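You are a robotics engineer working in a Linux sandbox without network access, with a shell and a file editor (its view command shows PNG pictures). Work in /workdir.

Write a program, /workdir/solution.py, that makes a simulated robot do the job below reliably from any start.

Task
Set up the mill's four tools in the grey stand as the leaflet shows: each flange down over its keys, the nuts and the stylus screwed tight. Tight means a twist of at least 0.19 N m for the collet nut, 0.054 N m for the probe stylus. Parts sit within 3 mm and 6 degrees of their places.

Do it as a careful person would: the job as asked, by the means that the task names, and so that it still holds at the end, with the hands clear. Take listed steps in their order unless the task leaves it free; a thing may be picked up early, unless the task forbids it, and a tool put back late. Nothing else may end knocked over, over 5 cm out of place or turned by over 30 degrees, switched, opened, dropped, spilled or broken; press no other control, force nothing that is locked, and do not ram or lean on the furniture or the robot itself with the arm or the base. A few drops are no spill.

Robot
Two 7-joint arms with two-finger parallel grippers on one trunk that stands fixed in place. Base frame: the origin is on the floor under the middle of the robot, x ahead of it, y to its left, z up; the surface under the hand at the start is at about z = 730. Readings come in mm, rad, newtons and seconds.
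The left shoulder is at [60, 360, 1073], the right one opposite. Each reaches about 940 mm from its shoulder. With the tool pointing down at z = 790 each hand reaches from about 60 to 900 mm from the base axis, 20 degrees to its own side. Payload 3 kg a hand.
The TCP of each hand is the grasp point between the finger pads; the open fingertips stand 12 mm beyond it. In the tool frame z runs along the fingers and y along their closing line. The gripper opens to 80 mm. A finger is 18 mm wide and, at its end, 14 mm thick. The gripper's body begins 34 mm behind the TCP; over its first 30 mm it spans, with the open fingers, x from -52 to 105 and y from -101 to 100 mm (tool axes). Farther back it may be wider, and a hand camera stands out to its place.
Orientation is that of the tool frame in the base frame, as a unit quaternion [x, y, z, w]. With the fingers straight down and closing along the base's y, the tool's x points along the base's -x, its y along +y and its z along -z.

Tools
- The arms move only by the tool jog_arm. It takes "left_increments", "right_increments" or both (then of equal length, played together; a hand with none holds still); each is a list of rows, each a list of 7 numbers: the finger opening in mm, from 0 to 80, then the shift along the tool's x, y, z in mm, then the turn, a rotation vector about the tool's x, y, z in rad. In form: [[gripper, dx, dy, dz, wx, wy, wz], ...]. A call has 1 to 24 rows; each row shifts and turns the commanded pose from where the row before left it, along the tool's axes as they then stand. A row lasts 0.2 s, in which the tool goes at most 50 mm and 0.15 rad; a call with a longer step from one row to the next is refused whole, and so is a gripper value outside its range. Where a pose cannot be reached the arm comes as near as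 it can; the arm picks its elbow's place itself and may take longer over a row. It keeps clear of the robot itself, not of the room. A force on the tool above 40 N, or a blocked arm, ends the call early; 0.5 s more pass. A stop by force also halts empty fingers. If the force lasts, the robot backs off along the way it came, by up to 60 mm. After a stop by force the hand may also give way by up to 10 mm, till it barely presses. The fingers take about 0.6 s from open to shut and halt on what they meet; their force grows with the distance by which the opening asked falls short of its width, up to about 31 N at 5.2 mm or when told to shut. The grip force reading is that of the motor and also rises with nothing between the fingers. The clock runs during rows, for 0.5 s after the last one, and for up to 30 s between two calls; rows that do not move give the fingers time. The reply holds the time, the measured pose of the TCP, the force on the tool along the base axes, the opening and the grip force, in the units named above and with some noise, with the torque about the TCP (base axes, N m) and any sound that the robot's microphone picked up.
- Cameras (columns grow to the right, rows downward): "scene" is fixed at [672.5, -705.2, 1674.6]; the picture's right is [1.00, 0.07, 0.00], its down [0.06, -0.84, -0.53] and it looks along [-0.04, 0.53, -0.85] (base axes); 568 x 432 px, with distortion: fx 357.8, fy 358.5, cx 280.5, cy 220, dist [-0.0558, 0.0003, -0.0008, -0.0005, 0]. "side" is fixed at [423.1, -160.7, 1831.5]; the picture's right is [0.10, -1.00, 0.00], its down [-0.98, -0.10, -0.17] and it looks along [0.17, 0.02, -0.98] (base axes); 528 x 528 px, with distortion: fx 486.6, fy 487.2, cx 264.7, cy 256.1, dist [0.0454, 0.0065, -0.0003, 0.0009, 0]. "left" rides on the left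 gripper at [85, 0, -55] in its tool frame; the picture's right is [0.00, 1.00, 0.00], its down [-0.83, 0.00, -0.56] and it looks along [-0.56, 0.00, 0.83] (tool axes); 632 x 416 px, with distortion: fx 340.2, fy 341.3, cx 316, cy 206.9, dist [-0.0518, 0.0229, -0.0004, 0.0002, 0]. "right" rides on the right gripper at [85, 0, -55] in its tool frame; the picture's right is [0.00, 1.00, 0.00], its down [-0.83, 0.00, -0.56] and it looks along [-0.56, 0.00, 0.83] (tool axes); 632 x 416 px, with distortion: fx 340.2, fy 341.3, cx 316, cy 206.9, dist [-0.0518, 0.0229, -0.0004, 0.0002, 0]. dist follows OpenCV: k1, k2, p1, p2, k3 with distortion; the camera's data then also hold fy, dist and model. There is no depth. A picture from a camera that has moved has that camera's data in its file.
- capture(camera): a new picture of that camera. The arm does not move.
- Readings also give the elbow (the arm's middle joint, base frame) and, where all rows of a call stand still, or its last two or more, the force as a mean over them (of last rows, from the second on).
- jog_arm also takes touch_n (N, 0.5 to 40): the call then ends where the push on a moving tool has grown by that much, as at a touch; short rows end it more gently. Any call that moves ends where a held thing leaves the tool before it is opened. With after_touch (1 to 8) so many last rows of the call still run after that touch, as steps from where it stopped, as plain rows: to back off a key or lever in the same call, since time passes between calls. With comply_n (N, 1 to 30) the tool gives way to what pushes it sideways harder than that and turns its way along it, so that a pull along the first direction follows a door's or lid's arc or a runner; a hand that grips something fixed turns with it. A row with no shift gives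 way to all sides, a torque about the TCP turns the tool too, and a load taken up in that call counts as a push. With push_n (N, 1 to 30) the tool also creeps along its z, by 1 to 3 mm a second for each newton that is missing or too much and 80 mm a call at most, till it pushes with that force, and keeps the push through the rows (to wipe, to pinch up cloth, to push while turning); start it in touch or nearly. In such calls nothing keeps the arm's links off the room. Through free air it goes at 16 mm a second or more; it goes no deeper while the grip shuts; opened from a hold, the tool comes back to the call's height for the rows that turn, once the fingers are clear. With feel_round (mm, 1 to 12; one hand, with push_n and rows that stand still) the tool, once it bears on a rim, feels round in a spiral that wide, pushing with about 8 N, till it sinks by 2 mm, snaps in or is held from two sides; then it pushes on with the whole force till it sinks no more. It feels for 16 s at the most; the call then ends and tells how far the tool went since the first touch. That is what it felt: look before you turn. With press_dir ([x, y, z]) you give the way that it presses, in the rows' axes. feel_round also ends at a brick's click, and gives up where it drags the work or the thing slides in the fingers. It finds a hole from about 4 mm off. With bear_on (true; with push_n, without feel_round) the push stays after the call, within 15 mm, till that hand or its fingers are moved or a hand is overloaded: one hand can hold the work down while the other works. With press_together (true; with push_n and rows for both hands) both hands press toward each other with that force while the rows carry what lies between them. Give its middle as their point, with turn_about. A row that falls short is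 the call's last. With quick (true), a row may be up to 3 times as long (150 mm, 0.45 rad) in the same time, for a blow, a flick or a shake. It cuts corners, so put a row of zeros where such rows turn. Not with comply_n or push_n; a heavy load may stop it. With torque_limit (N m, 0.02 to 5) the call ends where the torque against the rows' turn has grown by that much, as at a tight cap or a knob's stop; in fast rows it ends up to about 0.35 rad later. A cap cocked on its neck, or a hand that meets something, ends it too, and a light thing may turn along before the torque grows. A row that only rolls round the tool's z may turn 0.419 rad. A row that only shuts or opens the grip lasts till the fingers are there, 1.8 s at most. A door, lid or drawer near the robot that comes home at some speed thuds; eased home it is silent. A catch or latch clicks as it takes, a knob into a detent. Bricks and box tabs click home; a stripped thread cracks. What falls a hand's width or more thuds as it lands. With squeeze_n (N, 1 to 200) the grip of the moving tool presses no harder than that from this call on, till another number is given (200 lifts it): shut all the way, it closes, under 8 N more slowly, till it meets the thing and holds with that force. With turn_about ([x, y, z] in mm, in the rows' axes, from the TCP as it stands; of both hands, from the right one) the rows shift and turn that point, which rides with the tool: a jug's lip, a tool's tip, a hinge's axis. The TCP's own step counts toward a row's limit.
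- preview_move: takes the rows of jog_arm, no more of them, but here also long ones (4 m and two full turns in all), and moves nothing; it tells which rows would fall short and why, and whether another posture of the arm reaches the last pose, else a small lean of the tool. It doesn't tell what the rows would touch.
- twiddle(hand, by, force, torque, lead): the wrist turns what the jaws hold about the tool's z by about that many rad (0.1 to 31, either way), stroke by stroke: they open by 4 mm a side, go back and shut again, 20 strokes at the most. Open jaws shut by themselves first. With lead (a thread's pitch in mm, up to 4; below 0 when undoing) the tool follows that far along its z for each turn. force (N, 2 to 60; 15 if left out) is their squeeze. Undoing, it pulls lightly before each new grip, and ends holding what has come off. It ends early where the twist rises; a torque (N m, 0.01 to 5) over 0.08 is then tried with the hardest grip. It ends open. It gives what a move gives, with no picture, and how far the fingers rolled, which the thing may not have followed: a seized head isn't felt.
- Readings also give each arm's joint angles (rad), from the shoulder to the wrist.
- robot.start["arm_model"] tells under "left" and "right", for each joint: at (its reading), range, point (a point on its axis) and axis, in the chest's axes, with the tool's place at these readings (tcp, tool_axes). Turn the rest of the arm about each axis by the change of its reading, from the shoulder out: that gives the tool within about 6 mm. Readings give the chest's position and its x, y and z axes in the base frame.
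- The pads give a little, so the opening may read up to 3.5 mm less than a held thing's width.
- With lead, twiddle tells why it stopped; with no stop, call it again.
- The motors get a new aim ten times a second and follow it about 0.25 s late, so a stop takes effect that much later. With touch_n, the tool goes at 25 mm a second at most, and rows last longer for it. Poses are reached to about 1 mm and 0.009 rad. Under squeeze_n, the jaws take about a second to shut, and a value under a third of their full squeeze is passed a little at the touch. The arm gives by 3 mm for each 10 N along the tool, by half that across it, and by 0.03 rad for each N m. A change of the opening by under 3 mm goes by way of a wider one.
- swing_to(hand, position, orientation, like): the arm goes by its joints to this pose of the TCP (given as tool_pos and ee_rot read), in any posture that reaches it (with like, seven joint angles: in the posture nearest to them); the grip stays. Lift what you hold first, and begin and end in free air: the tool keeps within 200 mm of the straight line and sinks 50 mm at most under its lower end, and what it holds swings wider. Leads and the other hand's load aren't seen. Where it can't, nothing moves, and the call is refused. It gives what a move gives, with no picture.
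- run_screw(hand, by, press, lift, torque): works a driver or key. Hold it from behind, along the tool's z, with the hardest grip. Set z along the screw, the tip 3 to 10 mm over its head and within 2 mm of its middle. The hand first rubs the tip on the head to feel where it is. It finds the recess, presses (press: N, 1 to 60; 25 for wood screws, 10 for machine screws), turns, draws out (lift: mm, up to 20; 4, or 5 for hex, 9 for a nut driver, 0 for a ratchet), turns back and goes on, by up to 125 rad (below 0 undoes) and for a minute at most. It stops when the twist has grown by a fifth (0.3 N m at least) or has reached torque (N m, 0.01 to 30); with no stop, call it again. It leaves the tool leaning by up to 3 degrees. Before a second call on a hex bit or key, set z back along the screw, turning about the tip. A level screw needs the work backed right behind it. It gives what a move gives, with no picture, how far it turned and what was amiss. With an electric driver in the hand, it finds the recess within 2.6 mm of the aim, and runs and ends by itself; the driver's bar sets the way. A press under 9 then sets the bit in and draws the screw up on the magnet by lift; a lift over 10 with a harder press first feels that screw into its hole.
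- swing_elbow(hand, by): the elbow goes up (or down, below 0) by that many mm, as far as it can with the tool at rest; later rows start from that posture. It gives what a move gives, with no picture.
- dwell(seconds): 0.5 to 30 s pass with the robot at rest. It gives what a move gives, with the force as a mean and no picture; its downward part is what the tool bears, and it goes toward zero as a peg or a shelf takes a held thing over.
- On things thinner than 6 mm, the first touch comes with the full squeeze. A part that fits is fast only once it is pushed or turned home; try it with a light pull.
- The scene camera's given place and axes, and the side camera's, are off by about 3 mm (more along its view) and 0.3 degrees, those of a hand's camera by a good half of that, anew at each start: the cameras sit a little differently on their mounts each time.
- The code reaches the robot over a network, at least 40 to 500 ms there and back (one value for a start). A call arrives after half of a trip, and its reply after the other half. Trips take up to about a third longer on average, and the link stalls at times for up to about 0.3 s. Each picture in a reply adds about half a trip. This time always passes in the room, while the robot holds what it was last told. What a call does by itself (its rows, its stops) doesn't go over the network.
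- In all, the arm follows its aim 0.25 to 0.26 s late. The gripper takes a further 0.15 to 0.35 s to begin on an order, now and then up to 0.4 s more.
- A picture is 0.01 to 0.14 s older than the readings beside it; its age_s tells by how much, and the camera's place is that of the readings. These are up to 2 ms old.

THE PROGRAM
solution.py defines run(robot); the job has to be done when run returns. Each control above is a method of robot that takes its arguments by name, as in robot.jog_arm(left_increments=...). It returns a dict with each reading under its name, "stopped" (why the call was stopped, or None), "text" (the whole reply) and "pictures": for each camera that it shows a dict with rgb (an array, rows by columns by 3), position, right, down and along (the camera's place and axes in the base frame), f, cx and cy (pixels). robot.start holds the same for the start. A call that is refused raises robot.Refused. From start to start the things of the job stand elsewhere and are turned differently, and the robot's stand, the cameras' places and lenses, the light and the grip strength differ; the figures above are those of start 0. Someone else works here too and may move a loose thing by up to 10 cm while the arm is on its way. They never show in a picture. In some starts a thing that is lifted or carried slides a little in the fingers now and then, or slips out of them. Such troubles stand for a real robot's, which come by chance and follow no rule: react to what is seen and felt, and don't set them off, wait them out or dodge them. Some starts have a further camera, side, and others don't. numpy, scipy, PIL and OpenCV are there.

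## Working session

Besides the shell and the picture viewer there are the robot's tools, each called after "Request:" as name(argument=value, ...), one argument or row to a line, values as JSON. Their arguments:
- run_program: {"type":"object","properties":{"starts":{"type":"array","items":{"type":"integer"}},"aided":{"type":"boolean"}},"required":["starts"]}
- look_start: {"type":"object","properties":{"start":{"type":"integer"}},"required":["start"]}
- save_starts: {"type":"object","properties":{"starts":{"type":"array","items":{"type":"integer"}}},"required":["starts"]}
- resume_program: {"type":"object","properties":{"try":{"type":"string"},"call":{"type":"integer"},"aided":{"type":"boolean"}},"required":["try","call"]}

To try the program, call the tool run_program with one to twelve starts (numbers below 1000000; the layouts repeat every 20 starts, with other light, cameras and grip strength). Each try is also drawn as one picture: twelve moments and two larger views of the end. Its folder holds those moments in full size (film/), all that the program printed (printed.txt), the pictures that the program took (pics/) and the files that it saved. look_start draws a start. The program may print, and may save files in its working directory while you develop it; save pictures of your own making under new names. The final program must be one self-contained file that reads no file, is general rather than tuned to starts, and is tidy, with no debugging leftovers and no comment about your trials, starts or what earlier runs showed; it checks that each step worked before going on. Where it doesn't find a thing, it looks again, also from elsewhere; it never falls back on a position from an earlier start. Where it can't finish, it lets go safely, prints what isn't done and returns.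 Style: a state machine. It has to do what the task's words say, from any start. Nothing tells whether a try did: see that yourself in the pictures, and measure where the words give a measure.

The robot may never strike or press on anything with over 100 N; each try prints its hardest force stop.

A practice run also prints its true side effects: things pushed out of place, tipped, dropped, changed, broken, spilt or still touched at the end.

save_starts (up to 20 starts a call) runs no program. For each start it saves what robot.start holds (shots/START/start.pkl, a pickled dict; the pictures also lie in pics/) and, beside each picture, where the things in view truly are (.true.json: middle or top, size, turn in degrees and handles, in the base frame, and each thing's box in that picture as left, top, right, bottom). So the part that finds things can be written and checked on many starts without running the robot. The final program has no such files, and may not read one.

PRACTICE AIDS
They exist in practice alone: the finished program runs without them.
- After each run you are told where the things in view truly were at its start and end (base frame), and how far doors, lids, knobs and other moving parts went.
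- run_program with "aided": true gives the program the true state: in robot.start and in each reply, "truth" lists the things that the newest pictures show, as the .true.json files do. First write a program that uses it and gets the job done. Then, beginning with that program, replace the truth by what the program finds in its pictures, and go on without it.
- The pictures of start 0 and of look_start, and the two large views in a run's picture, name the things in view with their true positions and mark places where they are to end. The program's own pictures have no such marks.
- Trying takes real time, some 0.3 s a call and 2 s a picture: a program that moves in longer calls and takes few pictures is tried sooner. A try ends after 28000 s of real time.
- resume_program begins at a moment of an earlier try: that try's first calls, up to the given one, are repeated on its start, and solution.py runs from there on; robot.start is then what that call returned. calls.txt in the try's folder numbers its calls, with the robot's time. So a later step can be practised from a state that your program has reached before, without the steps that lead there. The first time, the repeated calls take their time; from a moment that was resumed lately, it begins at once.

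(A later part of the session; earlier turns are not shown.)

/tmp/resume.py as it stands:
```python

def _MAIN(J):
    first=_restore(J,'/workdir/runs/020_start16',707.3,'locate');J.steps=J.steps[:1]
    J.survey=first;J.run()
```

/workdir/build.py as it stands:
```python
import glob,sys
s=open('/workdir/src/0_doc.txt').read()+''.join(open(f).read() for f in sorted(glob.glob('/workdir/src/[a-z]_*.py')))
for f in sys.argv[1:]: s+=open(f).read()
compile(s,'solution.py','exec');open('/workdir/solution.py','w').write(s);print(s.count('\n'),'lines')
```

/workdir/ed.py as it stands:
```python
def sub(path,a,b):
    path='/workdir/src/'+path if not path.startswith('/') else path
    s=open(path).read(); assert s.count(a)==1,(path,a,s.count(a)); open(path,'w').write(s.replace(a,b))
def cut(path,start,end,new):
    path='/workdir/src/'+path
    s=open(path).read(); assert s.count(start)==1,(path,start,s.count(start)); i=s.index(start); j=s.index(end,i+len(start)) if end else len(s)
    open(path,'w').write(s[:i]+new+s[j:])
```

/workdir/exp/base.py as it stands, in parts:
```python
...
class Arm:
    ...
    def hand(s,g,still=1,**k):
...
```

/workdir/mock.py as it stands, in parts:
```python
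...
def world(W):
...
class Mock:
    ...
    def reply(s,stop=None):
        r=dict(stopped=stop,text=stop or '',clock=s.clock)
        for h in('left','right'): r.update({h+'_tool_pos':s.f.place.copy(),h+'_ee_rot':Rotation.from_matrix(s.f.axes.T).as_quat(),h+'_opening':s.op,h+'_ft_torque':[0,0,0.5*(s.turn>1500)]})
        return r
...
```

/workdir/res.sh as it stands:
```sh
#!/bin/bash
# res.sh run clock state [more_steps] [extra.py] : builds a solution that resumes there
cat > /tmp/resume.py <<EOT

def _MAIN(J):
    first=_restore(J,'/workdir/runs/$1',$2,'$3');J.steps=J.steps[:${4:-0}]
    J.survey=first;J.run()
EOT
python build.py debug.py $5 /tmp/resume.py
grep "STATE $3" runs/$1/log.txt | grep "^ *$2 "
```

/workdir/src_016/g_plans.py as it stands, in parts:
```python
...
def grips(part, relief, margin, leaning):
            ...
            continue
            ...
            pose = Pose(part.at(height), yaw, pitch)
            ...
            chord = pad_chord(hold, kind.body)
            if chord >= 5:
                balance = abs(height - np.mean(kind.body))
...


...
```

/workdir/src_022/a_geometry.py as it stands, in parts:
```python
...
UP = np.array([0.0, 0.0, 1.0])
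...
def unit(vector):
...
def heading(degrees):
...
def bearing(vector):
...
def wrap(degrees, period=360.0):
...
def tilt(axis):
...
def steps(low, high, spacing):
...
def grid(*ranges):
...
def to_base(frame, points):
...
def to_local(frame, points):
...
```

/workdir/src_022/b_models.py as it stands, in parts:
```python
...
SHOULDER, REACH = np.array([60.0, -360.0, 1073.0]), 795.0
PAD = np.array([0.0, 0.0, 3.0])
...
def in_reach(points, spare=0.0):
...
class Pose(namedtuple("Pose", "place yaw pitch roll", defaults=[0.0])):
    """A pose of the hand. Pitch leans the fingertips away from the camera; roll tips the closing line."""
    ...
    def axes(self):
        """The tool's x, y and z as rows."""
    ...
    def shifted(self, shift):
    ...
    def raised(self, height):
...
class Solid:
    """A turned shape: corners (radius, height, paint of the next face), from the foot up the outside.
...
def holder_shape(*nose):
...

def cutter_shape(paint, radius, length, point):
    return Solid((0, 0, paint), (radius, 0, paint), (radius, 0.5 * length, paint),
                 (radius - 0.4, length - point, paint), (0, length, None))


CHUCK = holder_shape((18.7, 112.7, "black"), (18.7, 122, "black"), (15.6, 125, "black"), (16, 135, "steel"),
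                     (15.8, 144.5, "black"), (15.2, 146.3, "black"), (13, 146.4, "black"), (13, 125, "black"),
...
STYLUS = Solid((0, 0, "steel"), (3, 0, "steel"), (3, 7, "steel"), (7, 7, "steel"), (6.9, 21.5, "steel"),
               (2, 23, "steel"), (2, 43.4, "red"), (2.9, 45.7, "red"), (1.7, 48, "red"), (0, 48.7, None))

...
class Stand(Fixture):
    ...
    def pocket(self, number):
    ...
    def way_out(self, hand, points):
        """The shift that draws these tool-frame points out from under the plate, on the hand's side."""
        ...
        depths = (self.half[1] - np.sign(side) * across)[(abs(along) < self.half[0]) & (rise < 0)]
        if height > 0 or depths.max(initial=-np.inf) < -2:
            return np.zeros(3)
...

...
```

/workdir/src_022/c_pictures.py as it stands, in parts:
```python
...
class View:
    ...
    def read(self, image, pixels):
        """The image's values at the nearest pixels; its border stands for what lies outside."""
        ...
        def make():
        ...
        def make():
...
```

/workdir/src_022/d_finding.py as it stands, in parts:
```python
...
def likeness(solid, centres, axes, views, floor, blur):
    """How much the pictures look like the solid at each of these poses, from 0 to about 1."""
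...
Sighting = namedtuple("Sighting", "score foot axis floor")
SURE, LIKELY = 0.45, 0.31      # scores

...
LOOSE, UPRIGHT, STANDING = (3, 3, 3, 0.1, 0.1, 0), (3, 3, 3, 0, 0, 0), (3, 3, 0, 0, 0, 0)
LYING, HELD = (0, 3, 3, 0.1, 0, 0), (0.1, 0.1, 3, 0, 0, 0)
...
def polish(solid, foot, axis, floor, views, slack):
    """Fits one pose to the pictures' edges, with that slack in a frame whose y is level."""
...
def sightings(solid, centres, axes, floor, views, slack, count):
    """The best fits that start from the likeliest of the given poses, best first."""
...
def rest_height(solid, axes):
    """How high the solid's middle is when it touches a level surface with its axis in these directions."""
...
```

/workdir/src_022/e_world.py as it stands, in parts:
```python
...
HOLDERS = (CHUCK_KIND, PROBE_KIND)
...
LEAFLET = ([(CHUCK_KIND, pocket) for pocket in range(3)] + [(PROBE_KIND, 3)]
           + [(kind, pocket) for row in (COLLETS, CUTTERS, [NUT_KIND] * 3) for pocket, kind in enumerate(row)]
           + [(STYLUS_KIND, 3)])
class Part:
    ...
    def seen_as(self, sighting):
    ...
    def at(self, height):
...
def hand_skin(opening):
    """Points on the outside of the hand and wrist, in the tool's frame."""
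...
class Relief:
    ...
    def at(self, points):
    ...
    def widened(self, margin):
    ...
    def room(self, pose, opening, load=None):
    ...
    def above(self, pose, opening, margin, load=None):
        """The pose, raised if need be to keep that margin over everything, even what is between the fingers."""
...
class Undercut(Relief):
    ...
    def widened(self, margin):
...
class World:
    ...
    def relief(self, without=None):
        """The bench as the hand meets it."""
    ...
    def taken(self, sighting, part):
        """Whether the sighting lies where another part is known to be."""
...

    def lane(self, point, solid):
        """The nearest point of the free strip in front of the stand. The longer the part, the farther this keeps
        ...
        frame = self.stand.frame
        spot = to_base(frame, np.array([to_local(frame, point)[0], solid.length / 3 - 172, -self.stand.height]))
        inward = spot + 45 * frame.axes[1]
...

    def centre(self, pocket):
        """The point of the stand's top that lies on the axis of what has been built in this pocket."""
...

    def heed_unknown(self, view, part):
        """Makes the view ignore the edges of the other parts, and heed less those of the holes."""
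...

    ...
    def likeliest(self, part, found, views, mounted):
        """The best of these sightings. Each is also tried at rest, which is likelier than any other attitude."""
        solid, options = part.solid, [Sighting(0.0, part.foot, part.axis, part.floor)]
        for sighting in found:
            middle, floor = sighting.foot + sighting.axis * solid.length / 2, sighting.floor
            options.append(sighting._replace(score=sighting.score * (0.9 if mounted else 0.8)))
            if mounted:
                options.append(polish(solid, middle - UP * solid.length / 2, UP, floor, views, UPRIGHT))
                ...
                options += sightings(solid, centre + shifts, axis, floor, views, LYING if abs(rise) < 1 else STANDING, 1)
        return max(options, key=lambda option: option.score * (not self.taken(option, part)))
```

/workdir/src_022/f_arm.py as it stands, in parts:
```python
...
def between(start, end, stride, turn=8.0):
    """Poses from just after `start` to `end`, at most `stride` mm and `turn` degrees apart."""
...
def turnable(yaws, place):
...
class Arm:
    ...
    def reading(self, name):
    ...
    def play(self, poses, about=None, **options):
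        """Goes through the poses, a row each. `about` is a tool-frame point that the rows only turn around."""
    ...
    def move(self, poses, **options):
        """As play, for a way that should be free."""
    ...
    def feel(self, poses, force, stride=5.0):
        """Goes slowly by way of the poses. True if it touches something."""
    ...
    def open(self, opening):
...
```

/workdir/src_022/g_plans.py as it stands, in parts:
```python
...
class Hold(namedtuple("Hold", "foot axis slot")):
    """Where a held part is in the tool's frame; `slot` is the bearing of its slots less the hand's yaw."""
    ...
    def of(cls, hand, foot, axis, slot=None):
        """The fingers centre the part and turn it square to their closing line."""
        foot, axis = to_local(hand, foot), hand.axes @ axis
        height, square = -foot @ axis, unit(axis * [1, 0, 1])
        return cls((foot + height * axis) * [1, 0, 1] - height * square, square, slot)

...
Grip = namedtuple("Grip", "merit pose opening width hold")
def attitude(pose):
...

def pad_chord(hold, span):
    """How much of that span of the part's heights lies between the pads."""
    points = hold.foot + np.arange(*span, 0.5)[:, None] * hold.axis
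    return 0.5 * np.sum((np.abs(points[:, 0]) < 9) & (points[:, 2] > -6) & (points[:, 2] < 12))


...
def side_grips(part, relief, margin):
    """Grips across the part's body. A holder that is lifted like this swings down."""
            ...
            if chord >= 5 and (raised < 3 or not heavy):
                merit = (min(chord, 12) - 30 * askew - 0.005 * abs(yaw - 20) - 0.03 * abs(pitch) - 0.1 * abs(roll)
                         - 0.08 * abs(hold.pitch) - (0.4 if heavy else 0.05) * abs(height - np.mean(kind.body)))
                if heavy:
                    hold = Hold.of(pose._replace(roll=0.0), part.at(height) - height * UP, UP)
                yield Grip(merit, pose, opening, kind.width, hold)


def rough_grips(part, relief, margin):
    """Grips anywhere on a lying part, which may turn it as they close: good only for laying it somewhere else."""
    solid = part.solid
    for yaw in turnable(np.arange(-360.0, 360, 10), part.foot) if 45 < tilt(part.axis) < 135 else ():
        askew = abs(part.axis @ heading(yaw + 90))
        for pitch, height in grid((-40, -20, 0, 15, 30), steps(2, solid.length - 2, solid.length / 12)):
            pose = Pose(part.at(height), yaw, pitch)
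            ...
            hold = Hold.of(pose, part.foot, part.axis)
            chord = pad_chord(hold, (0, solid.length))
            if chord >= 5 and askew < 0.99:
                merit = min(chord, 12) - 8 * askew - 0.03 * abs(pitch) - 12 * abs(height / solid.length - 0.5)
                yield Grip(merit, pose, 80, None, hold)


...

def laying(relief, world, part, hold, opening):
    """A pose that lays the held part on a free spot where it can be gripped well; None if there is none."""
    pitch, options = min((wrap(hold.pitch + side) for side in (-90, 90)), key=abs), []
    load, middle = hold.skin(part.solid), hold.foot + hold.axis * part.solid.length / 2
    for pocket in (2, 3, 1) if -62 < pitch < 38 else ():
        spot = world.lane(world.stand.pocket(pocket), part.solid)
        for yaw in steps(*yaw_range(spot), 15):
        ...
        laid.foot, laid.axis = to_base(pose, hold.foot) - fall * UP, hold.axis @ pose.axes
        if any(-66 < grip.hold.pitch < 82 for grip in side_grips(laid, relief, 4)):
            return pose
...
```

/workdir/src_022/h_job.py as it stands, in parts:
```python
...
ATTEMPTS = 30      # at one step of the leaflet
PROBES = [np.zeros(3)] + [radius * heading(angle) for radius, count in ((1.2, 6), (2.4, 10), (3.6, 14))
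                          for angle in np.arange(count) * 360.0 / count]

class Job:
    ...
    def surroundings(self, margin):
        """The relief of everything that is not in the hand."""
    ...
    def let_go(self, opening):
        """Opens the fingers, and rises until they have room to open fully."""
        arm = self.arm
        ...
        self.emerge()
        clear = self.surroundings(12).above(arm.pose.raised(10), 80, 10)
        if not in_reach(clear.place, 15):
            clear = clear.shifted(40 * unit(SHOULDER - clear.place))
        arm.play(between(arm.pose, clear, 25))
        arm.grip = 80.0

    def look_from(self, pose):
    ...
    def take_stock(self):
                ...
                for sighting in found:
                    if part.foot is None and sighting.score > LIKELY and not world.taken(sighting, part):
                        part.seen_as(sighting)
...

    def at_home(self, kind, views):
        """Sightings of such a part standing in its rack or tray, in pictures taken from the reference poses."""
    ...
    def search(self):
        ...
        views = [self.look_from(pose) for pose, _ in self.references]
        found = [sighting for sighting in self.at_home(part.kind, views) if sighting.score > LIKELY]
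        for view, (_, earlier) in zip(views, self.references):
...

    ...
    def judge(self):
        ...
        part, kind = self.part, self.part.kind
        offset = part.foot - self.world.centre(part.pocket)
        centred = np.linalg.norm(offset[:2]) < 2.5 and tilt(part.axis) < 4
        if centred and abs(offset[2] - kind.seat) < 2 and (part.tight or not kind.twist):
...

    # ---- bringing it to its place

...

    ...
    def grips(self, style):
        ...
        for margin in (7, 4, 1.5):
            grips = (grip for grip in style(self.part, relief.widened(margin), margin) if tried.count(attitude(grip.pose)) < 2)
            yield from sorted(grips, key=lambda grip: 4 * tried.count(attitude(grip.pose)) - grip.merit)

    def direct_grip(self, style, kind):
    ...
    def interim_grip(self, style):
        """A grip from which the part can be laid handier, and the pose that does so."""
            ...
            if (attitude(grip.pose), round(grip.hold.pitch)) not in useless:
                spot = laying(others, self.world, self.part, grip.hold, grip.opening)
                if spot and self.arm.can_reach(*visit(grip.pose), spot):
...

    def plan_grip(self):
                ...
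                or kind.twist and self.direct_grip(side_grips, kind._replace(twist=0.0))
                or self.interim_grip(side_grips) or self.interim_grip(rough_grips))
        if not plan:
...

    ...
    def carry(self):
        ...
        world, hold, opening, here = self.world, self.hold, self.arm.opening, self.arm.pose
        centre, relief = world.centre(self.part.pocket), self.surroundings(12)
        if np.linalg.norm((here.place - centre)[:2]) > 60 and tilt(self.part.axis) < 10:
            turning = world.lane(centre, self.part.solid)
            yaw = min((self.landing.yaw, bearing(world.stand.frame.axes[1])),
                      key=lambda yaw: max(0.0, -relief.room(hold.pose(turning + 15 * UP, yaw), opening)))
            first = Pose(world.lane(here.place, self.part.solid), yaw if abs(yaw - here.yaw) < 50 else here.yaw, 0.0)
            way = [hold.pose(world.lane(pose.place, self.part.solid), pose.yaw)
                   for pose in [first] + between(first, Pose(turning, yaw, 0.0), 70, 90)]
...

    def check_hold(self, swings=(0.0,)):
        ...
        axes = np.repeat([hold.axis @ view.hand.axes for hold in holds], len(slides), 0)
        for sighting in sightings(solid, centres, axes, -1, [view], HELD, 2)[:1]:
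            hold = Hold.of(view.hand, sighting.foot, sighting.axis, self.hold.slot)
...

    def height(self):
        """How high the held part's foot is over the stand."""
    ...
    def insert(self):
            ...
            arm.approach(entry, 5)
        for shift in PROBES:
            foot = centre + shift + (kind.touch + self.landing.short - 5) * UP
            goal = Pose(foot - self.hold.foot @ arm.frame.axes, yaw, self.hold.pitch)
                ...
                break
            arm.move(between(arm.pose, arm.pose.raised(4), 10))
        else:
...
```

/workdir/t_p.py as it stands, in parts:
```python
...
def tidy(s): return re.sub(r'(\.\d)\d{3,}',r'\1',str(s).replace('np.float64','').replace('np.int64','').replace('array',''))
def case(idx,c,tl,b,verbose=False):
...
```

```bash
cd /workdir && cat > /tmp/e2.py <<'EOF'
from ed import *
# models
sub('b_models.py','''def cutter_shape(paint, radius, length, point):
    return Solid((0, 0, paint), (radius, 0, paint), (radius, 0.5 * length, paint),
                 (radius - 0.4, length - point, paint), (0, length, None))
''','''def cutter_shape(paint, radius, length, point):
    return Solid((0, 0, paint), (radius, 0, paint), (radius, 0.5 * length, paint),
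                 (radius - 0.4, length - point, paint), (0, length, None), clarity=0.85 if paint == "steel" else 1.0)
''')
sub('b_models.py','(0, 48.7, None))','(0, 48.7, None), clarity=0.85)')
sub('b_models.py','if height > 0 or depths.max(initial=-np.inf) < -2:','if height > 0 or depths.max(initial=0.0) < 0.5:')
sub('d_finding.py','SURE, LIKELY = 0.45, 0.31      # scores','SURE, LIKELY, FAINT = 0.45, 0.31, 0.2      # scores')
# world
sub('e_world.py','''    def heed_unknown(self, view, part):''','''    def excess(self, part, sighting):
        """How far over its seat the part is seen to stand; infinite unless it is upright and centred there."""
        offset = sighting.foot - self.centre(part.pocket)
        return offset[2] - part.kind.seat if np.linalg.norm(offset[:2]) < 2.5 and tilt(sighting.axis) < 4 else np.inf

    def seated(self, part, sighting):
        return -4 < self.excess(part, sighting) < 2.5

    def heed_unknown(self, view, part):''')
sub('e_world.py','''        solid, options = part.solid, [Sighting(0.0, part.foot, part.axis, part.floor)]
        for sighting in found:''','''        solid, options = part.solid, [Sighting(0.0, part.foot, part.axis, part.floor)]
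        if mounted:
            seat = self.centre(part.pocket) + part.kind.seat * UP
            options.append(polish(solid, seat, UP, part.kind.hidden - 1, views, UPRIGHT))
        for sighting in found:''')
sub('e_world.py','''        return max(options, key=lambda option: option.score * (not self.taken(option, part)))''',
'''        return max((option._replace(score=option.score * (1.25 if self.seated(part, option) else 1.0))
                    for option in options), key=lambda option: option.score * (not self.taken(option, part)))''')
sub('e_world.py','"""The best of these sightings. Each is also tried at rest, which is likelier than any other attitude."""',
 '"""The best of these sightings. Each is also tried at rest, which is likelier, and most so in its seat."""')
# plans
sub('g_plans.py','''        """The fingers centre the part and turn it square to their closing line."""
        foot, axis = to_local(hand, foot), hand.axes @ axis
''','''        """The fingers centre the part and turn it square to their closing line, unless it lies along that."""
        foot, axis = to_local(hand, foot), hand.axes @ axis
        if abs(axis[1]) > 0.99:
            return cls(foot, axis, slot)
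''')
sub('g_plans.py','if chord >= 5 and askew < 0.99:','if chord >= 5 and askew < 0.98:')
sub('g_plans.py','''def rough_grips(''','''def flange_grips(part, relief, margin):
    """Grips on the rim of a lying holder's flange, closing along its axis: good only for laying it somewhere else."""
    opening, lying = FLANGE_WIDTH + 2 * margin + 8, part.kind in HOLDERS and 60 < tilt(part.axis) < 120
    for yaw in turnable(bearing(part.axis) + 90 + 180 * np.arange(-3, 3), part.foot) if lying else ():
        roll = math.degrees(math.asin(part.axis[2] * np.sign(part.axis @ heading(yaw + 90))))
        for pitch in (-45.0, -30.0, -15.0, 0.0, 15.0, 30.0):
            pose = Pose(part.at(FLANGE_MIDDLE), yaw, pitch, roll)
            pose = pose.shifted(-36.5 * pose.axes[2])
            if relief.room(pose, opening) > 0.3:
                merit = -abs(abs(pitch) - 30) - 0.005 * abs(yaw - 20)      # it tends to rest with a slot on top
                yield Grip(merit, pose, opening, FLANGE_WIDTH, Hold.of(pose, part.foot, part.axis))


def rough_grips(''')
sub('b_models.py','''CHUCK = holder_shape(''','''FLANGE_MIDDLE, FLANGE_WIDTH = 100.8, 23.6
CHUCK = holder_shape(''')
sub('g_plans.py','''def laying(relief, world, part, hold, opening):
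    """A pose that lays the held part on a free spot where it can be gripped well; None if there is none."""
    pitch, options = min((wrap(hold.pitch + side) for side in (-90, 90)), key=abs), []
''','''def laying(relief, world, part, grip):
    """A pose that lays the gripped part on a free spot where it can be gripped well; None if there is none."""
    hold, opening, options = grip.hold, grip.opening, []
    pitch = grip.pose.pitch if hold.axis[1] else min((wrap(hold.pitch + side) for side in (-90, 90)), key=abs)
''')
sub('g_plans.py','''        if any(-66 < grip.hold.pitch < 82 for grip in side_grips(laid, relief, 4)):''','''        if any(-66 < later.hold.pitch < 82 and not later.pose.roll for later in side_grips(laid, relief, 4)):''')
sub('g_plans.py','''def pad_chord(''','''def accessible(grip, relief, stand):
    """Whether the open hand can slide in under the stand's plate to this grip, if it has to."""
    outside = grip.pose.shifted(stand.way_out(grip.pose, hand_skin(round(grip.opening))))
    return all(relief.room(pose, grip.opening) > 0 for pose in between(grip.pose, outside, 4))


def pad_chord(''')
# job
sub('h_job.py','spot = laying(others, self.world, self.part, grip.hold, grip.opening)','spot = laying(others, self.world, self.part, grip)')
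sub('h_job.py','or self.interim_grip(side_grips) or self.interim_grip(rough_grips))','or self.interim_grip(flange_grips) or self.interim_grip(side_grips) or self.interim_grip(rough_grips))')
sub('h_job.py','''            grips = (grip for grip in style(self.part, relief.widened(margin), margin) if tried.count(attitude(grip.pose)) < 2)
            yield from sorted(grips, key=lambda grip: 4 * tried.count(attitude(grip.pose)) - grip.merit)
''','''            wide = relief.widened(margin)
            grips = [(tried.count(attitude(grip.pose)), grip) for grip in style(self.part, wide, margin)]
            for tries, grip in sorted(grips, key=lambda pair: 20 * pair[0] - pair[1].merit):
                if tries < 2 and accessible(grip, wide, self.world.stand):
                    yield grip
''')
sub('h_job.py','if part.foot is None and sighting.score > LIKELY and','if part.foot is None and sighting.score > FAINT and')
sub('h_job.py','found = [sighting for sighting in self.at_home(part.kind, views) if sighting.score > LIKELY]','found = [sighting for sighting in self.at_home(part.kind, views) if sighting.score > FAINT]')
cut('h_job.py','''        offset = part.foot - self.world.centre(part.pocket)
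        centred''','''    # ---- bringing it''','''        if self.world.seated(part, part) and (part.tight or not kind.twist):
            part.placed = True
            return self.choose
        self.attempts += 1
        if self.attempts > ATTEMPTS:
            return self.give_up
        on_thread = kind.twist and self.world.excess(part, part) < kind.touch - kind.seat + 2
        return self.screw if on_thread else self.grasp

''')
cut('h_job.py','''        for sighting in sightings(solid, centres, axes, -1, [view], HELD, 2)[:1]:''','''    def height''','''        expected = likeness(solid, to_base(view.hand, self.hold.foot + solid.length / 2 * self.hold.axis)[None],
                            self.hold.axis @ view.hand.axes, [view], -1, 0.7)[0]
        for sighting in sightings(solid, centres, axes, -1, [view], LOOSE if len(swings) > 1 else HELD, 4)[:1]:
            hold = Hold.of(view.hand, sighting.foot, sighting.axis, self.hold.slot)
            if sighting.score > max(FAINT, 1.2 * expected) and np.linalg.norm(hold.foot - self.hold.foot) > 2:
                self.hold = hold

''')
sub('h_job.py','''        for shift in PROBES:
''','''        scale = 4 if kind in HOLDERS else 1
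        for shift in scale * PROBES:
''')
sub('h_job.py','arm.move(between(arm.pose, arm.pose.raised(4), 10))','arm.move(between(arm.pose, arm.pose.raised(2 + 2 * scale), 10))')
sub('h_job.py','''PROBES = [np.zeros(3)] + [radius * heading(angle) for radius, count in ((1.2, 6), (2.4, 10), (3.6, 14))
                          for angle in np.arange(count) * 360.0 / count]''','''PROBES = np.concatenate([radius * heading(np.arange(count) * 360.0 / count)
                         for radius, count in ((0.0, 1), (1.2, 6), (2.4, 10), (3.6, 14))])''')
sub('h_job.py','''        """Opens the fingers, and rises until they have room to open fully."""''','''        """Opens the fingers and rises until they have room to open fully. What clings to them is twisted off."""''')
sub('h_job.py','''        clear = self.surroundings(12).above(arm.pose.raised(10), 80, 10)
        if not in_reach(clear.place, 15):
            clear = clear.shifted(40 * unit(SHOULDER - clear.place))
        arm.play(between(arm.pose, clear, 25))
        arm.grip = 80.0
''','''        released, clear = arm.pose, self.surroundings(12).above(arm.pose.raised(10), 80, 10)
        if not in_reach(clear.place, 15):
            clear = clear.shifted(40 * unit(SHOULDER - clear.place))
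        arm.play(between(arm.pose, clear, 25))
        for turn in (15, -15):
            if arm.reading("force")[2] < -5:
                arm.feel([released], 8)
                arm.feel([arm.pose._replace(yaw=released.yaw + turn)], 15)
                arm.play(between(arm.pose, clear, 25))
        arm.grip = 80.0
''')
sub('/workdir/mock.py',"h+'_opening':s.op,","h+'_opening':s.op,h+'_force':[0,0,0],")
EOF
python /tmp/e2.py && python build.py debug.py && python mock.py | tail -2 | cut -c1-250; cat t_p.py | head -60
```

```text
2079 lines
  986 527 screw stylus Pose(place=array([ 667., -578.,  769.]), yaw=np.float64(20.0), pitch=np.float64(0.0), roll=np.float64(0.0)) 31 Landing(yaw=np.float64(20.424473325016635), last_yaw=np.float64(-99.57552667498337), short=np.float64(0.0)) 0.3s 0.0
991.7000000000634 531 20.761611461639404
from mock import *
import re
def tidy(s): return re.sub(r'(\.\d)\d{3,}',r'\1',str(s).replace('np.float64','').replace('np.int64','').replace('array',''))
def case(idx,c,tl,b,verbose=False):
    M,J=make(verbose);W=J.world
    for k,(p,(kind,pk)) in enumerate(zip(W.parts,LEAFLET)):
        if k<idx: p.pocket=pk;p.seen_as(Sighting(1,W.stand.pocket(pk)+kind.seat*UP,UP,kind.hidden-1));p.placed=True
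    p=J.part=W.parts[idx];p.pocket=LEAFLET[idx][1];J.steps=[]
    ax=heading(b)*math.sin(math.radians(tl))+UP*math.cos(math.radians(tl))
    c=np.r_[c,0.];c=(W.surface(c) if not W.stand.covers(c) else np.r_[c[:2],730])+rest_height(p.solid,ax[None])[0]*UP
    p.seen_as(Sighting(1,c-ax*p.solid.length/2,ax,-1));out=[];t=time.time()
    for n in range(4):
        try: g,l,s=J.plan_grip()
        except Trouble as e: out.append('NONE');break
        out.append('%s y%.0f p%.0f r%.0f op%.0f'%('G' if g.width else 'rough',g.pose.yaw,g.pose.pitch,g.pose.roll,g.opening)+(' -> land y%.0f p%.0f %s s%.0f'%(l.yaw,g.hold.pitch,'turn' if l.turns else '',l.short) if l else ' -> lay %s y%.0f p%.0f'%(s.place.round(),s.yaw,s.pitch)))
        if l: break
        ax=g.hold.axis@s.axes;c=to_base(s,g.hold.foot)+ax*p.solid.length/2;ax=unit(ax*[1,1,0]);c[2]=730+rest_height(p.solid,ax[None])[0];p.seen_as(Sighting(1,c-ax*p.solid.length/2,ax,-1))
    return '%.0fs '%(time.time()-t)+' | '.join(out)
if __name__=='__main__':
    C=[(0,(549,-83),75,90),(1,(549,-200),75,-90),(3,(549,-83),75,180),(2,(560,-230),75,0),(2,(565,-230),0,0),(3,(580,-230),75,60),(4,(617,-66),0,0),(4,(588,-75),82,30),(5,(467,-406),82,100),(7,(603,-68),90,0),(7,(603,-68),90,180),(7,(542,-282),90,90),(8,(519,-221),90,-90),(9,(555,-269),90,80),(9,(510,-269),90,90),(9,(530,-269),90,10),(10,(449,-459),180,0),(12,(529,-245),180,0),(11,(549,-147),0,0),(12,(815,-225),180,0),(13,(540,-323),90,90),(13,(511,-339),90,-175),(12,(520,-200),90,0)]
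    for c in C[int(sys.argv[1])::2]: print(LEAFLET[c[0]][0].name,c[1:],case(*c),flush=True)
```

```bash
cd /workdir && cat > /tmp/e3.py <<'EOF'
from ed import *
sub('h_job.py','20 * pair[0] - pair[1].merit','4 * pair[0] - pair[1].merit')
sub('g_plans.py','merit = -abs(abs(pitch) - 30) - 0.005','merit = -0.1 * abs(abs(pitch) - 30) - 0.005')
EOF
python /tmp/e3.py; cat > t_p2.py <<'EOF'
from t_p import *
C=[(3,(572,-95),90,80),(3,(606,-100),90,85),(3,(606,-200),90,-90),(2,(600,-150),76,90),(2,(600,-150),76,-90),(1,(585,-120),76,-70),(0,(590,-20),76,80),(3,(615,-250),90,90),(2,(580,-300),76,100),(3,(580,-200),90,0),(3,(580,-200),90,180),(2,(590,-200),76,30),(7,(518.8,-79.2),90,84),(7,(610,-150),90,90),(4,(625,-100),82,0),(10,(625,-100),180,0),(1,(480,20),76,0),(3,(500,-400),90,0)]
for c in C[int(sys.argv[1])::2]: print(LEAFLET[c[0]][0].name,c[1:],case(*c),flush=True)
EOF
(timeout 560 python t_p2.py 0 > /tmp/p0.txt 2>&1 & timeout 560 python t_p2.py 1 > /tmp/p1.txt 2>&1; wait); cat /tmp/p0.txt /tmp/p1.txt
```

```text
probe ((572, -95), 90, 80) 18s G y-10 p15 r0 op46 -> lay [ 535. -140.  797.] y36 p15 | G y126 p-50 r0 op60 -> land y183 p-50  s0
probe ((606, -200), 90, -90) 10s G y0 p15 r-0 op46 -> lay [ 534. -321.  797.] y-40 p15 | G y54 p30 r0 op60 -> land y7 p30  s0
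chuck ((600, -150), 76, -90) 12s G y0 p15 r-14 op46 -> lay [ 519. -321.  797.] y-55 p15 | G y39 p30 r-15 op80 -> land y15 p30  s0
chuck ((590, -20), 76, 80) 13s G y-10 p15 r14 op40 -> lay [ 519. -224.  797.] y57 p15 | G y147 p-55 r0 op48 -> land y204 p-55  s0
chuck ((580, -300), 76, 100) 12s G y92 p-5 r-25 op80 -> land y-4 p-5  s0
probe ((580, -200), 90, 180) 6s G y180 p-55 r0 op60 -> land y183 p-55  s0
end mill ((518.8, -79.2), 90, 84) 1s G y92 p-35 r0 op22 -> land y29 p55  s11
red collet ((625, -100), 82, 0) 7s G y184 p-55 r0 op36 -> lay [ 514. -313.  753.] y179 p-47 | G y-1 p-20 r0 op42 -> land y29 p70  s0
chuck ((480, 20), 76, 0) 5s G y90 p15 r-14 op46 -> lay [ 519. -321.  797.] y-55 p15 | G y39 p30 r-15 op80 -> land y22 p30  s0
probe ((606, -100), 90, 85) 17s G y-5 p15 r0 op46 -> lay [ 535. -140.  797.] y36 p15 | G y126 p-50 r0 op60 -> land y183 p-50  s0
chuck ((600, -150), 76, 90) 17s G y0 p15 r14 op46 -> lay [ 519. -224.  797.] y57 p15 | G y147 p-55 r0 op48 -> land y190 p-55  s0
chuck ((585, -120), 76, -70) 18s G y20 p15 r-14 op46 -> lay [ 519. -321.  797.] y-55 p15 | G y39 p30 r-15 op80 -> land y22 p30  s0
probe ((615, -250), 90, 90) 22s G y0 p30 r0 op40 -> lay [ 528. -145.  793.] y36 p30 | G y126 p-50 r0 op60 -> land y183 p-50  s0
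probe ((580, -200), 90, 0) 101s NONE
chuck ((590, -200), 76, 30) 89s rough y120 p30 r0 op80 -> lay [ 485. -186.  769.] y211 p-55 | G y211 p-55 r0 op48 -> land y190 p-55  s0
end mill ((610, -150), 90, 90) 21s NONE
nut ((625, -100), 180, 0) 60s G y176 p-55 r0 op59 -> lay [ 497. -231.  755.] y-0 p35 | G y-0 p-25 r0 op59 -> land y9 p65  s0
probe ((500, -400), 90, 0) 1s G y8 p15 r-25 op80 -> land y-2 p15  s0
```

```bash
cd /workdir && cat > /tmp/e4.py <<'EOF'
from ed import *
sub('g_plans.py','''    for yaw in turnable(np.arange(-360.0, 360, 10), part.foot) if 45''','''    for yaw in turnable(bearing(part.axis) + 10 * np.arange(-45, 45), part.foot) if 45''')
sub('g_plans.py','grid((-40, -20, 0, 15, 30), steps(2,','grid((-55, -40, -20, 0, 15, 30), steps(2,')
sub('g_plans.py','if chord >= 5 and askew < 0.98:','if chord >= 5:')
EOF
python /tmp/e4.py; cat > /tmp/d1.py <<'EOF'
from t_p import *
def setup(idx,c,tl,b):
    M,J=make();W=J.world
    for k,(p,(kind,pk)) in enumerate(zip(W.parts,LEAFLET)):
        if k<idx: p.pocket=pk;p.seen_as(Sighting(1,W.stand.pocket(pk)+kind.seat*UP,UP,kind.hidden-1));p.placed=True
    p=J.part=W.parts[idx];p.pocket=LEAFLET[idx][1];J.steps=[]
    ax=heading(b)*math.sin(math.radians(tl))+UP*math.cos(math.radians(tl))
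    c=np.r_[c,730.]+rest_height(p.solid,ax[None])[0]*UP
    p.seen_as(Sighting(1,c-ax*p.solid.length/2,ax,-1));return J,W,p
for C in ((3,(580,-200),90,0),(7,(610,-150),90,90),(9,(610,-150),90,90)):
    J,W,p=setup(*C);t=time.time();n=0;others=W.relief(without=p).widened(8)
    for g in J.grips(rough_grips):
        n+=1
        if n<6: print(tidy(g),tidy(laying(others,W,p,g)),time.time()-t)
        else: break
    print(C,n,time.time()-t)
EOF
python /tmp/d1.py
```

```text
Grip(merit=(11.55), pose=Pose(place=([ 578.71, -200.  ,  770.34]), yaw=(0.0), pitch=(15.0), roll=0.0), opening=80, width=None, hold=Hold(foot=([ 81.02,   0.  , -12.35]), axis=([-0.97,  0.  ,  0.26]), slot=None)) None 4.3274102210998535
Grip(merit=(11.1), pose=Pose(place=([ 577.5 , -200.  ,  768.55]), yaw=(0.0), pitch=(30.0), roll=0.0), opening=80, width=None, hold=Hold(foot=([ 73.12,   0.  , -33.85]), axis=([-0.87,  0.  ,  0.5 ]), slot=None)) None 4.353185653686523
Grip(merit=(10.5), pose=Pose(place=([ 565.25, -200.  ,  766.13]), yaw=(0.0), pitch=(15.0), roll=0.0), opening=80, width=None, hold=Hold(foot=([ 66.93,   0.  , -12.93]), axis=([-0.97,  0.  ,  0.26]), slot=None)) None 4.375331163406372
Grip(merit=(10.1), pose=Pose(place=([ 564.04, -200.  ,  765.63]), yaw=(0.0), pitch=(30.0), roll=0.0), opening=80, width=None, hold=Hold(foot=([ 60.01,   0.  , -29.65]), axis=([-0.87,  0.  ,  0.5 ]), slot=None)) None 4.399756193161011
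Grip(merit=(10.0), pose=Pose(place=([ 553.08, -200.  ,  766.3 ]), yaw=(0.0), pitch=(0.0), roll=0.0), opening=80, width=None, hold=Hold(foot=([55.83,  0.  ,  5.  ]), axis=([-1.,  0., -0.]), slot=None)) None 4.422062873840332
(3, (580, -200), 90, 0) 6 4.423632860183716
Grip(merit=(2.35), pose=Pose(place=([ 605.9 , -150.  ,  748.63]), yaw=(180.0), pitch=(-55.0), roll=0.0), opening=80, width=None, hold=Hold(foot=([-6.36, 37.  ,  9.45]), axis=([ 0., -1., -0.]), slot=None)) Pose(place=([ 519.21, -151.02,  748.57]), yaw=(212.5), pitch=-55.0, roll=0.0) 13.803791522979736
Grip(merit=(-4.1), pose=Pose(place=([ 606.15, -157.23,  749.55]), yaw=(200.0), pitch=(-55.0), roll=0.0), opening=80, width=None, hold=Hold(foot=([-24.46,   0.  , -14.79]), axis=([ 0.57, -0.  ,  0.82]), slot=None)) Pose(place=([ 511.83, -312.67,  749.52]), yaw=(179.2), pitch=-55.0, roll=0.0) 13.879817485809326
Grip(merit=(-5.1), pose=Pose(place=([ 606.15, -142.77,  749.88]), yaw=(160.0), pitch=(-55.0), roll=0.0), opening=80, width=None, hold=Hold(foot=([17.71,  0.  , 46.01]), axis=([-0.57, -0.  , -0.82]), slot=None)) Pose(place=([ 511.83, -312.67,  749.85]), yaw=(179.2), pitch=-55.0, roll=0.0) 13.96555757522583
Grip(merit=(-5.5), pose=Pose(place=([ 606.15, -168.9 ,  749.27]), yaw=(200.0), pitch=(-55.0), roll=0.0), opening=80, width=None, hold=Hold(foot=([-17.54,   0.  ,  -5.4 ]), axis=([ 0.57, -0.  ,  0.82]), slot=None)) Pose(place=([ 500.16, -312.51,  749.23]), yaw=(179.2), pitch=-55.0, roll=0.0) 14.02799391746521
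Grip(merit=(-5.5), pose=Pose(place=([ 606.15, -163.07,  749.59]), yaw=(200.0), pitch=(-55.0), roll=0.0), opening=80, width=None, hold=Hold(foot=([-21.14,   0.  , -10.  ]), axis=([ 0.57, -0.  ,  0.82]), slot=None)) Pose(place=([ 506.  , -312.59,  749.55]), yaw=(179.2), pitch=-55.0, roll=0.0) 14.08589506149292
(7, (610, -150), 90, 90) 6 14.094568729400635
(9, (610, -150), 90, 90) 0 15.146583080291748
```

```bash
cd /workdir && cat > /tmp/e5.py <<'EOF'
from ed import *
sub('g_plans.py','''def pad_chord(hold, span):
    """How much of that span of the part's heights lies between the pads."""
    points = hold.foot + np.arange(*span, 0.5)[:, None] * hold.axis
    return 0.5 * np.sum((np.abs(points[:, 0]) < 9) & (points[:, 2] > -6) & (points[:, 2] < 12))''',
'''def pad_chord(hold, span, slack=0.0):
    """How much of that span of the part's axis lies between the pads, or within `slack` mm of them."""
    points = hold.foot + np.arange(*span, 0.5)[:, None] * hold.axis
    return 0.5 * np.sum((np.abs(points - PAD)[:, ::2] < 9 + slack).all(1))''')
sub('g_plans.py','''            chord = pad_chord(hold, (0, solid.length))
            if chord >= 5:
                merit = min(chord, 12)''','''            if pad_chord(hold, (0, solid.length), 2) >= 5:
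                merit = min(pad_chord(hold, (0, solid.length)), 12)''')
sub('e_world.py','''    def lane(self, point, solid):''','''    def lane(self, point, length):''')
sub('e_world.py','solid.length / 3 - 172','length / 3 - 172')
sub('g_plans.py','world.lane(world.stand.pocket(pocket), part.solid)','world.lane(world.stand.pocket(pocket), min(part.solid.length, 80))')
sub('h_job.py','''        centre, relief = world.centre(self.part.pocket), self.surroundings(12)
''','''        centre, relief, length = world.centre(self.part.pocket), self.surroundings(12), self.part.solid.length
''')
s=open('src/h_job.py').read();s=s.replace('world.lane(centre, self.part.solid)','world.lane(centre, length)').replace('world.lane(here.place, self.part.solid)','world.lane(here.place, length)').replace('world.lane(pose.place, self.part.solid)','world.lane(pose.place, length)');open('src/h_job.py','w').write(s)
EOF
python /tmp/e5.py; grep -n "lane(" src/*.py | cut -c1-150; sed -i 's/(3,(500,-400),90,0)\]/(3,(500,-400),90,0),(9,(610,-150),90,90),(8,(600,-230),90,100),(13,(605,-300),90,90),(6,(610,-230),82,90)]/' t_p2.py
(timeout 560 python t_p2.py 0 > /tmp/p0.txt 2>&1 & timeout 560 python t_p2.py 1 > /tmp/p1.txt 2>&1; wait); cat /tmp/p0.txt /tmp/p1.txt
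```

```text
src/e_world.py:231:    def lane(self, point, length):
src/g_plans.py:218:        spot = world.lane(world.stand.pocket(pocket), min(part.solid.length, 80))
src/h_job.py:339:            turning = world.lane(centre, length)
src/h_job.py:342:            first = Pose(world.lane(here.place, length), yaw if abs(yaw - here.yaw) < 50 else here.yaw, 0.0)
src/h_job.py:343:            way = [hold.pose(world.lane(pose.place, length), pose.yaw)
probe ((572, -95), 90, 80) 20s G y-10 p15 r0 op46 -> lay [ 507. -323.  797.] y92 p15 | G y182 p-55 r0 op60 -> land y183 p-55  s0
probe ((606, -200), 90, -90) 14s G y0 p15 r-0 op46 -> lay [ 506. -222.  797.] y-88 p15 | G y182 p-55 r0 op60 -> land y183 p-55  s0
chuck ((600, -150), 76, -90) 16s G y0 p15 r-14 op46 -> lay [ 497. -222.  797.] y-88 p15 | G y182 p-55 r0 op48 -> land y190 p-55  s0
chuck ((590, -20), 76, 80) 14s G y-10 p15 r14 op40 -> lay [ 497. -323.  797.] y92 p15 | G y182 p-55 r0 op48 -> land y204 p-55  s0
chuck ((580, -300), 76, 100) 14s G y92 p-5 r-25 op80 -> land y-4 p-5  s0
probe ((580, -200), 90, 180) 6s G y180 p-55 r0 op60 -> land y183 p-55  s0
end mill ((518.8, -79.2), 90, 84) 1s G y92 p-35 r0 op22 -> land y29 p55  s11
red collet ((625, -100), 82, 0) 7s G y184 p-55 r0 op36 -> lay [ 514. -313.  753.] y179 p-47 | G y-1 p-20 r0 op42 -> land y29 p70  s0
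chuck ((480, 20), 76, 0) 7s G y90 p15 r-14 op46 -> lay [ 497. -222.  797.] y-88 p15 | G y182 p-55 r0 op48 -> land y197 p-55  s0
drill ((610, -150), 90, 90) 18s rough y200 p-55 r0 op80 -> lay [ 507. -313.  748.] y179 p-55 | G y-1 p-15 r0 op25 -> land y15 p75  s0
stylus ((605, -300), 90, 90) 17s rough y160 p-55 r0 op80 -> lay [ 509. -313.  749.] y179 p-55 | G y179 p-50 r0 op31 -> land y104 p40 turn s0
probe ((606, -100), 90, 85) 18s G y-5 p15 r0 op46 -> lay [ 507. -323.  797.] y92 p15 | G y182 p-55 r0 op60 -> land y183 p-55  s0
chuck ((600, -150), 76, 90) 19s G y0 p15 r14 op46 -> lay [ 497. -323.  797.] y92 p15 | G y182 p-55 r0 op48 -> land y190 p-55  s0
chuck ((585, -120), 76, -70) 23s G y20 p15 r-14 op46 -> lay [ 497. -222.  797.] y-88 p15 | G y182 p-55 r0 op48 -> land y197 p-55  s0
probe ((615, -250), 90, 90) 26s G y0 p30 r0 op40 -> lay [ 507. -332.  793.] y92 p30 | G y182 p-55 r0 op60 -> land y183 p-55  s0
probe ((580, -200), 90, 0) 57s rough y0 p15 r0 op80 -> lay [ 523. -231.  770.] y-1 p15 | G y-1 p15 r0 op60 -> land y-2 p15  s0
chuck ((590, -200), 76, 30) 35s rough y20 p30 r0 op80 -> lay [ 511. -231.  766.] y-1 p16 | G y183 p-10 r0 op48 -> land y-4 p-10  s0
end mill ((610, -150), 90, 90) 28s rough y180 p-55 r0 op80 -> lay [ 519. -151.  749.] y213 p-55 | G y123 p-50 r0 op33 -> land y29 p40  s0
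nut ((625, -100), 180, 0) 73s G y176 p-55 r0 op59 -> lay [ 497. -231.  755.] y-0 p35 | G y-0 p-25 r0 op59 -> land y9 p65  s0
probe ((500, -400), 90, 0) 2s G y8 p15 r-25 op80 -> land y-2 p15  s0
chamfer mill ((600, -230), 90, 100) 20s rough y160 p-55 r0 op80 -> lay [ 511. -313.  749.] y179 p-55 | G y179 p-50 r0 op29 -> land y22 p40  s0
blue collet ((610, -230), 82, 90) 11s rough y190 p-55 r0 op80 -> lay [ 509. -231.  751.] y-0 p-16 | G y180 p-55 r0 op42 -> land y15 p35  s0
```

```bash
cd /workdir && cat > /tmp/e6.py <<'EOF'
from ed import *
sub('g_plans.py','''                merit = (min(chord, 12) - 30 * askew - 0.005 * abs(yaw - 20) - 0.03 * abs(pitch) - 0.1 * abs(roll)
                         - 0.08 * abs(hold.pitch) - (0.4 if heavy else 0.05) * abs(height - np.mean(kind.body)))
                if heavy:
                    hold = Hold.of(pose._replace(roll=0.0), part.at(height) - height * UP, UP)
''','''                if heavy:
                    hold = Hold.of(pose._replace(roll=0.0), part.at(height) - height * UP, UP)
                merit = (min(chord, 12) - 30 * askew - 0.005 * abs(yaw - 20) - 0.03 * abs(pitch) - 0.1 * abs(roll)
                         - 0.08 * abs(hold.pitch) - (0.4 if heavy else 0.05) * abs(height - np.mean(kind.body)))
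''')
EOF
python /tmp/e6.py; grep -n "STATE grasp ('probe'" runs/022_start48/log.txt | head -3;  ./res.sh 022_start48 362.2 grasp; sed -n '170,180p' runs/022_start48/calls.txt | cut -c1-150
```

```text
155: 199.3 #108 STATE grasp ('probe', 3) att 1
204: 272.2 #139 STATE grasp ('probe', 3) att 7.5
246: 362.2 #167 STATE grasp ('probe', 3) att 13.0
2082 lines
 362.2 #167 STATE grasp ('probe', 3) att 13.0
170 396.5 s jog_arm
171 398.2 s swing_to
172 400.7 s jog_arm
173 400.9 s capture
174 403.9 s jog_arm
175 404.1 s capture
176 435.0 s jog_arm
177 436.0 s jog_arm
178 438.1 s jog_arm
179 440.2 s swing_to
180 442.7 s jog_arm
```

```bash
cd /workdir && sed -n '160,170p' runs/022_start48/calls.txt | cut -c1-150; sed -n '238,256p' runs/022_start48/log.txt | cut -c1-160
```

```text
160 338.3 s jog_arm
161 338.5 s capture
162 341.4 s jog_arm
163 341.6 s capture
164 358.9 s jog_arm
165 359.1 s capture
166 362.2 s jog_arm
167 362.4 s capture
168 393.4 s jog_arm
169 394.4 s jog_arm
170 396.5 s jog_arm
 341.4 #163 STATE follow_lead ('probe', 3) att 12.0
 341.4 #163 STATE locate ('probe', 3) att 12.0
    358.9 #164 10  [588.7 -93.9 858. ] yaw -20 p 0 F [-0.3, -1.0, -0.3] Tz -0.03 op 80.1 j7 0.904 
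    358.9 #165 picture 41
    362.2 #166 11  [ 584.7 -128.3  884.5] yaw 53 p 0 F [0.1, 0.1, -0.7] Tz -0.01 op 80.1 j7 -0.335 
    362.2 #167 picture 42
  SEEN judge 0.56 centre [605.5 -99.8 761.3] foot z 761.3 tilt 90.0 bearing 85 slot None 
 362.2 #167 STATE judge ('probe', 3) att 12.0
 362.2 #167 STATE grasp ('probe', 3) att 13.0
  TROUBLE Trouble('there is no room to grip it')
 362.2 #167 STATE recover ('probe', 3) att 13.0
    393.4 #168 1  [ 584.6 -128.1  884.6] yaw 53 p 0 F [0.6, 0.0, 0.5] Tz 0.02 op 80.1 j7 -0.333 
    394.4 #169 1  [ 584.7 -128.4  893.6] yaw 53 p 0 F [-0.6, -1.3, -1.2] Tz -0.01 op 80.1 j7 -0.342 
    396.5 #170 7  [ 584.3 -126.7 1058.3] yaw 53 p 0 F [0.9, 0.5, -0.4] Tz 0.03 op 80.1 j7 -0.463 
    398.2 #171 0 {'hand': 'right', 'position': [500, -300, 1100], 'orientation': [0, 1, 0, 0], 'like': [0.1, -0.3, 0.1, 2.45, 0.03, 1.0, 0.2]} [ 500.  -300.3 11
 398.2 #171 STATE locate ('probe', 3) att 14.0
    400.7 #172 8  [594.4 -99.4 847. ] yaw -6 p -0 F [0.0, 0.4, 0.7] Tz 0.05 op 80.1 j7 0.628 
    400.7 #173 picture 43
    403.9 #174 10  [ 587.9 -139.8  896.7] yaw 68 p -0 F [0.1, -0.8, -0.2] Tz -0.02 op 80.1 j7 -0.656 
```

```bash
cd /workdir && ls && wc -l src/* && cat res.sh brief.sh && ls tries 2>/dev/null | tail -5
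```

```text
brief.sh
build.py
cams.pkl
data.py
debug.py
ed.py
exp
geo.py
held.py
lab.py
mock.py
mont.py
pics
res.sh
runs
shots
show.sh
solution.py
src
src_016
src_020
src_022
start0
story.py
t_b.py
t_c.py
t_cal.py
t_ch.py
t_ch2.py
t_col.py
t_find.py
t_free.py
t_hunt.py
t_o.py
t_ov.py
t_p.py
t_p2.py
t_pr.py
t_pr2.py
t_prof.py
t_q.py
t_rect.py
t_res.py
t_room.py
t_s.py
t_sec.py
t_stand.py
t_stand2.py
t_stand3.py
v
    5 src/0_doc.txt
   89 src/a_geometry.py
  232 src/b_models.py
  206 src/c_pictures.py
  184 src/d_finding.py
  338 src/e_world.py
  179 src/f_arm.py
  232 src/g_plans.py
  514 src/h_job.py
 1979 total
#!/bin/bash
# res.sh run clock state [more_steps] [extra.py] : builds a solution that resumes there
cat > /tmp/resume.py <<EOT

def _MAIN(J):
    first=_restore(J,'/workdir/runs/$1',$2,'$3');J.steps=J.steps[:${4:-0}]
    J.survey=first;J.run()
EOT
python build.py debug.py $5 /tmp/resume.py
grep "STATE $3" runs/$1/log.txt | grep "^ *$2 "
#!/bin/bash
# brief.sh run from_clock to_clock
awk -v a=$2 -v b=$3 '{ if ($2 ~ /^#/) t=$1+0; if (t>=a && t<=b) print }' runs/$1/log.txt | grep -v 'STATE judge\|STATE choose\|picture' | sed 's/np.float64//g; s/array//g; s/\(\.[0-9]\)[0-9]\{3,\}/\1/g; s/(right hand): //; s/the force on the tool changed by as much as was asked.*/TOUCH/; s/ \+/ /g' | grep -v -E "${5:-^ [0-9.]+ #[0-9]+ [0-9]+ [^a-z]*(touch_n[^a-z]*)?yaw.*j7 [-0-9.]+ $}" | cut -c1-${4:-260}
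```

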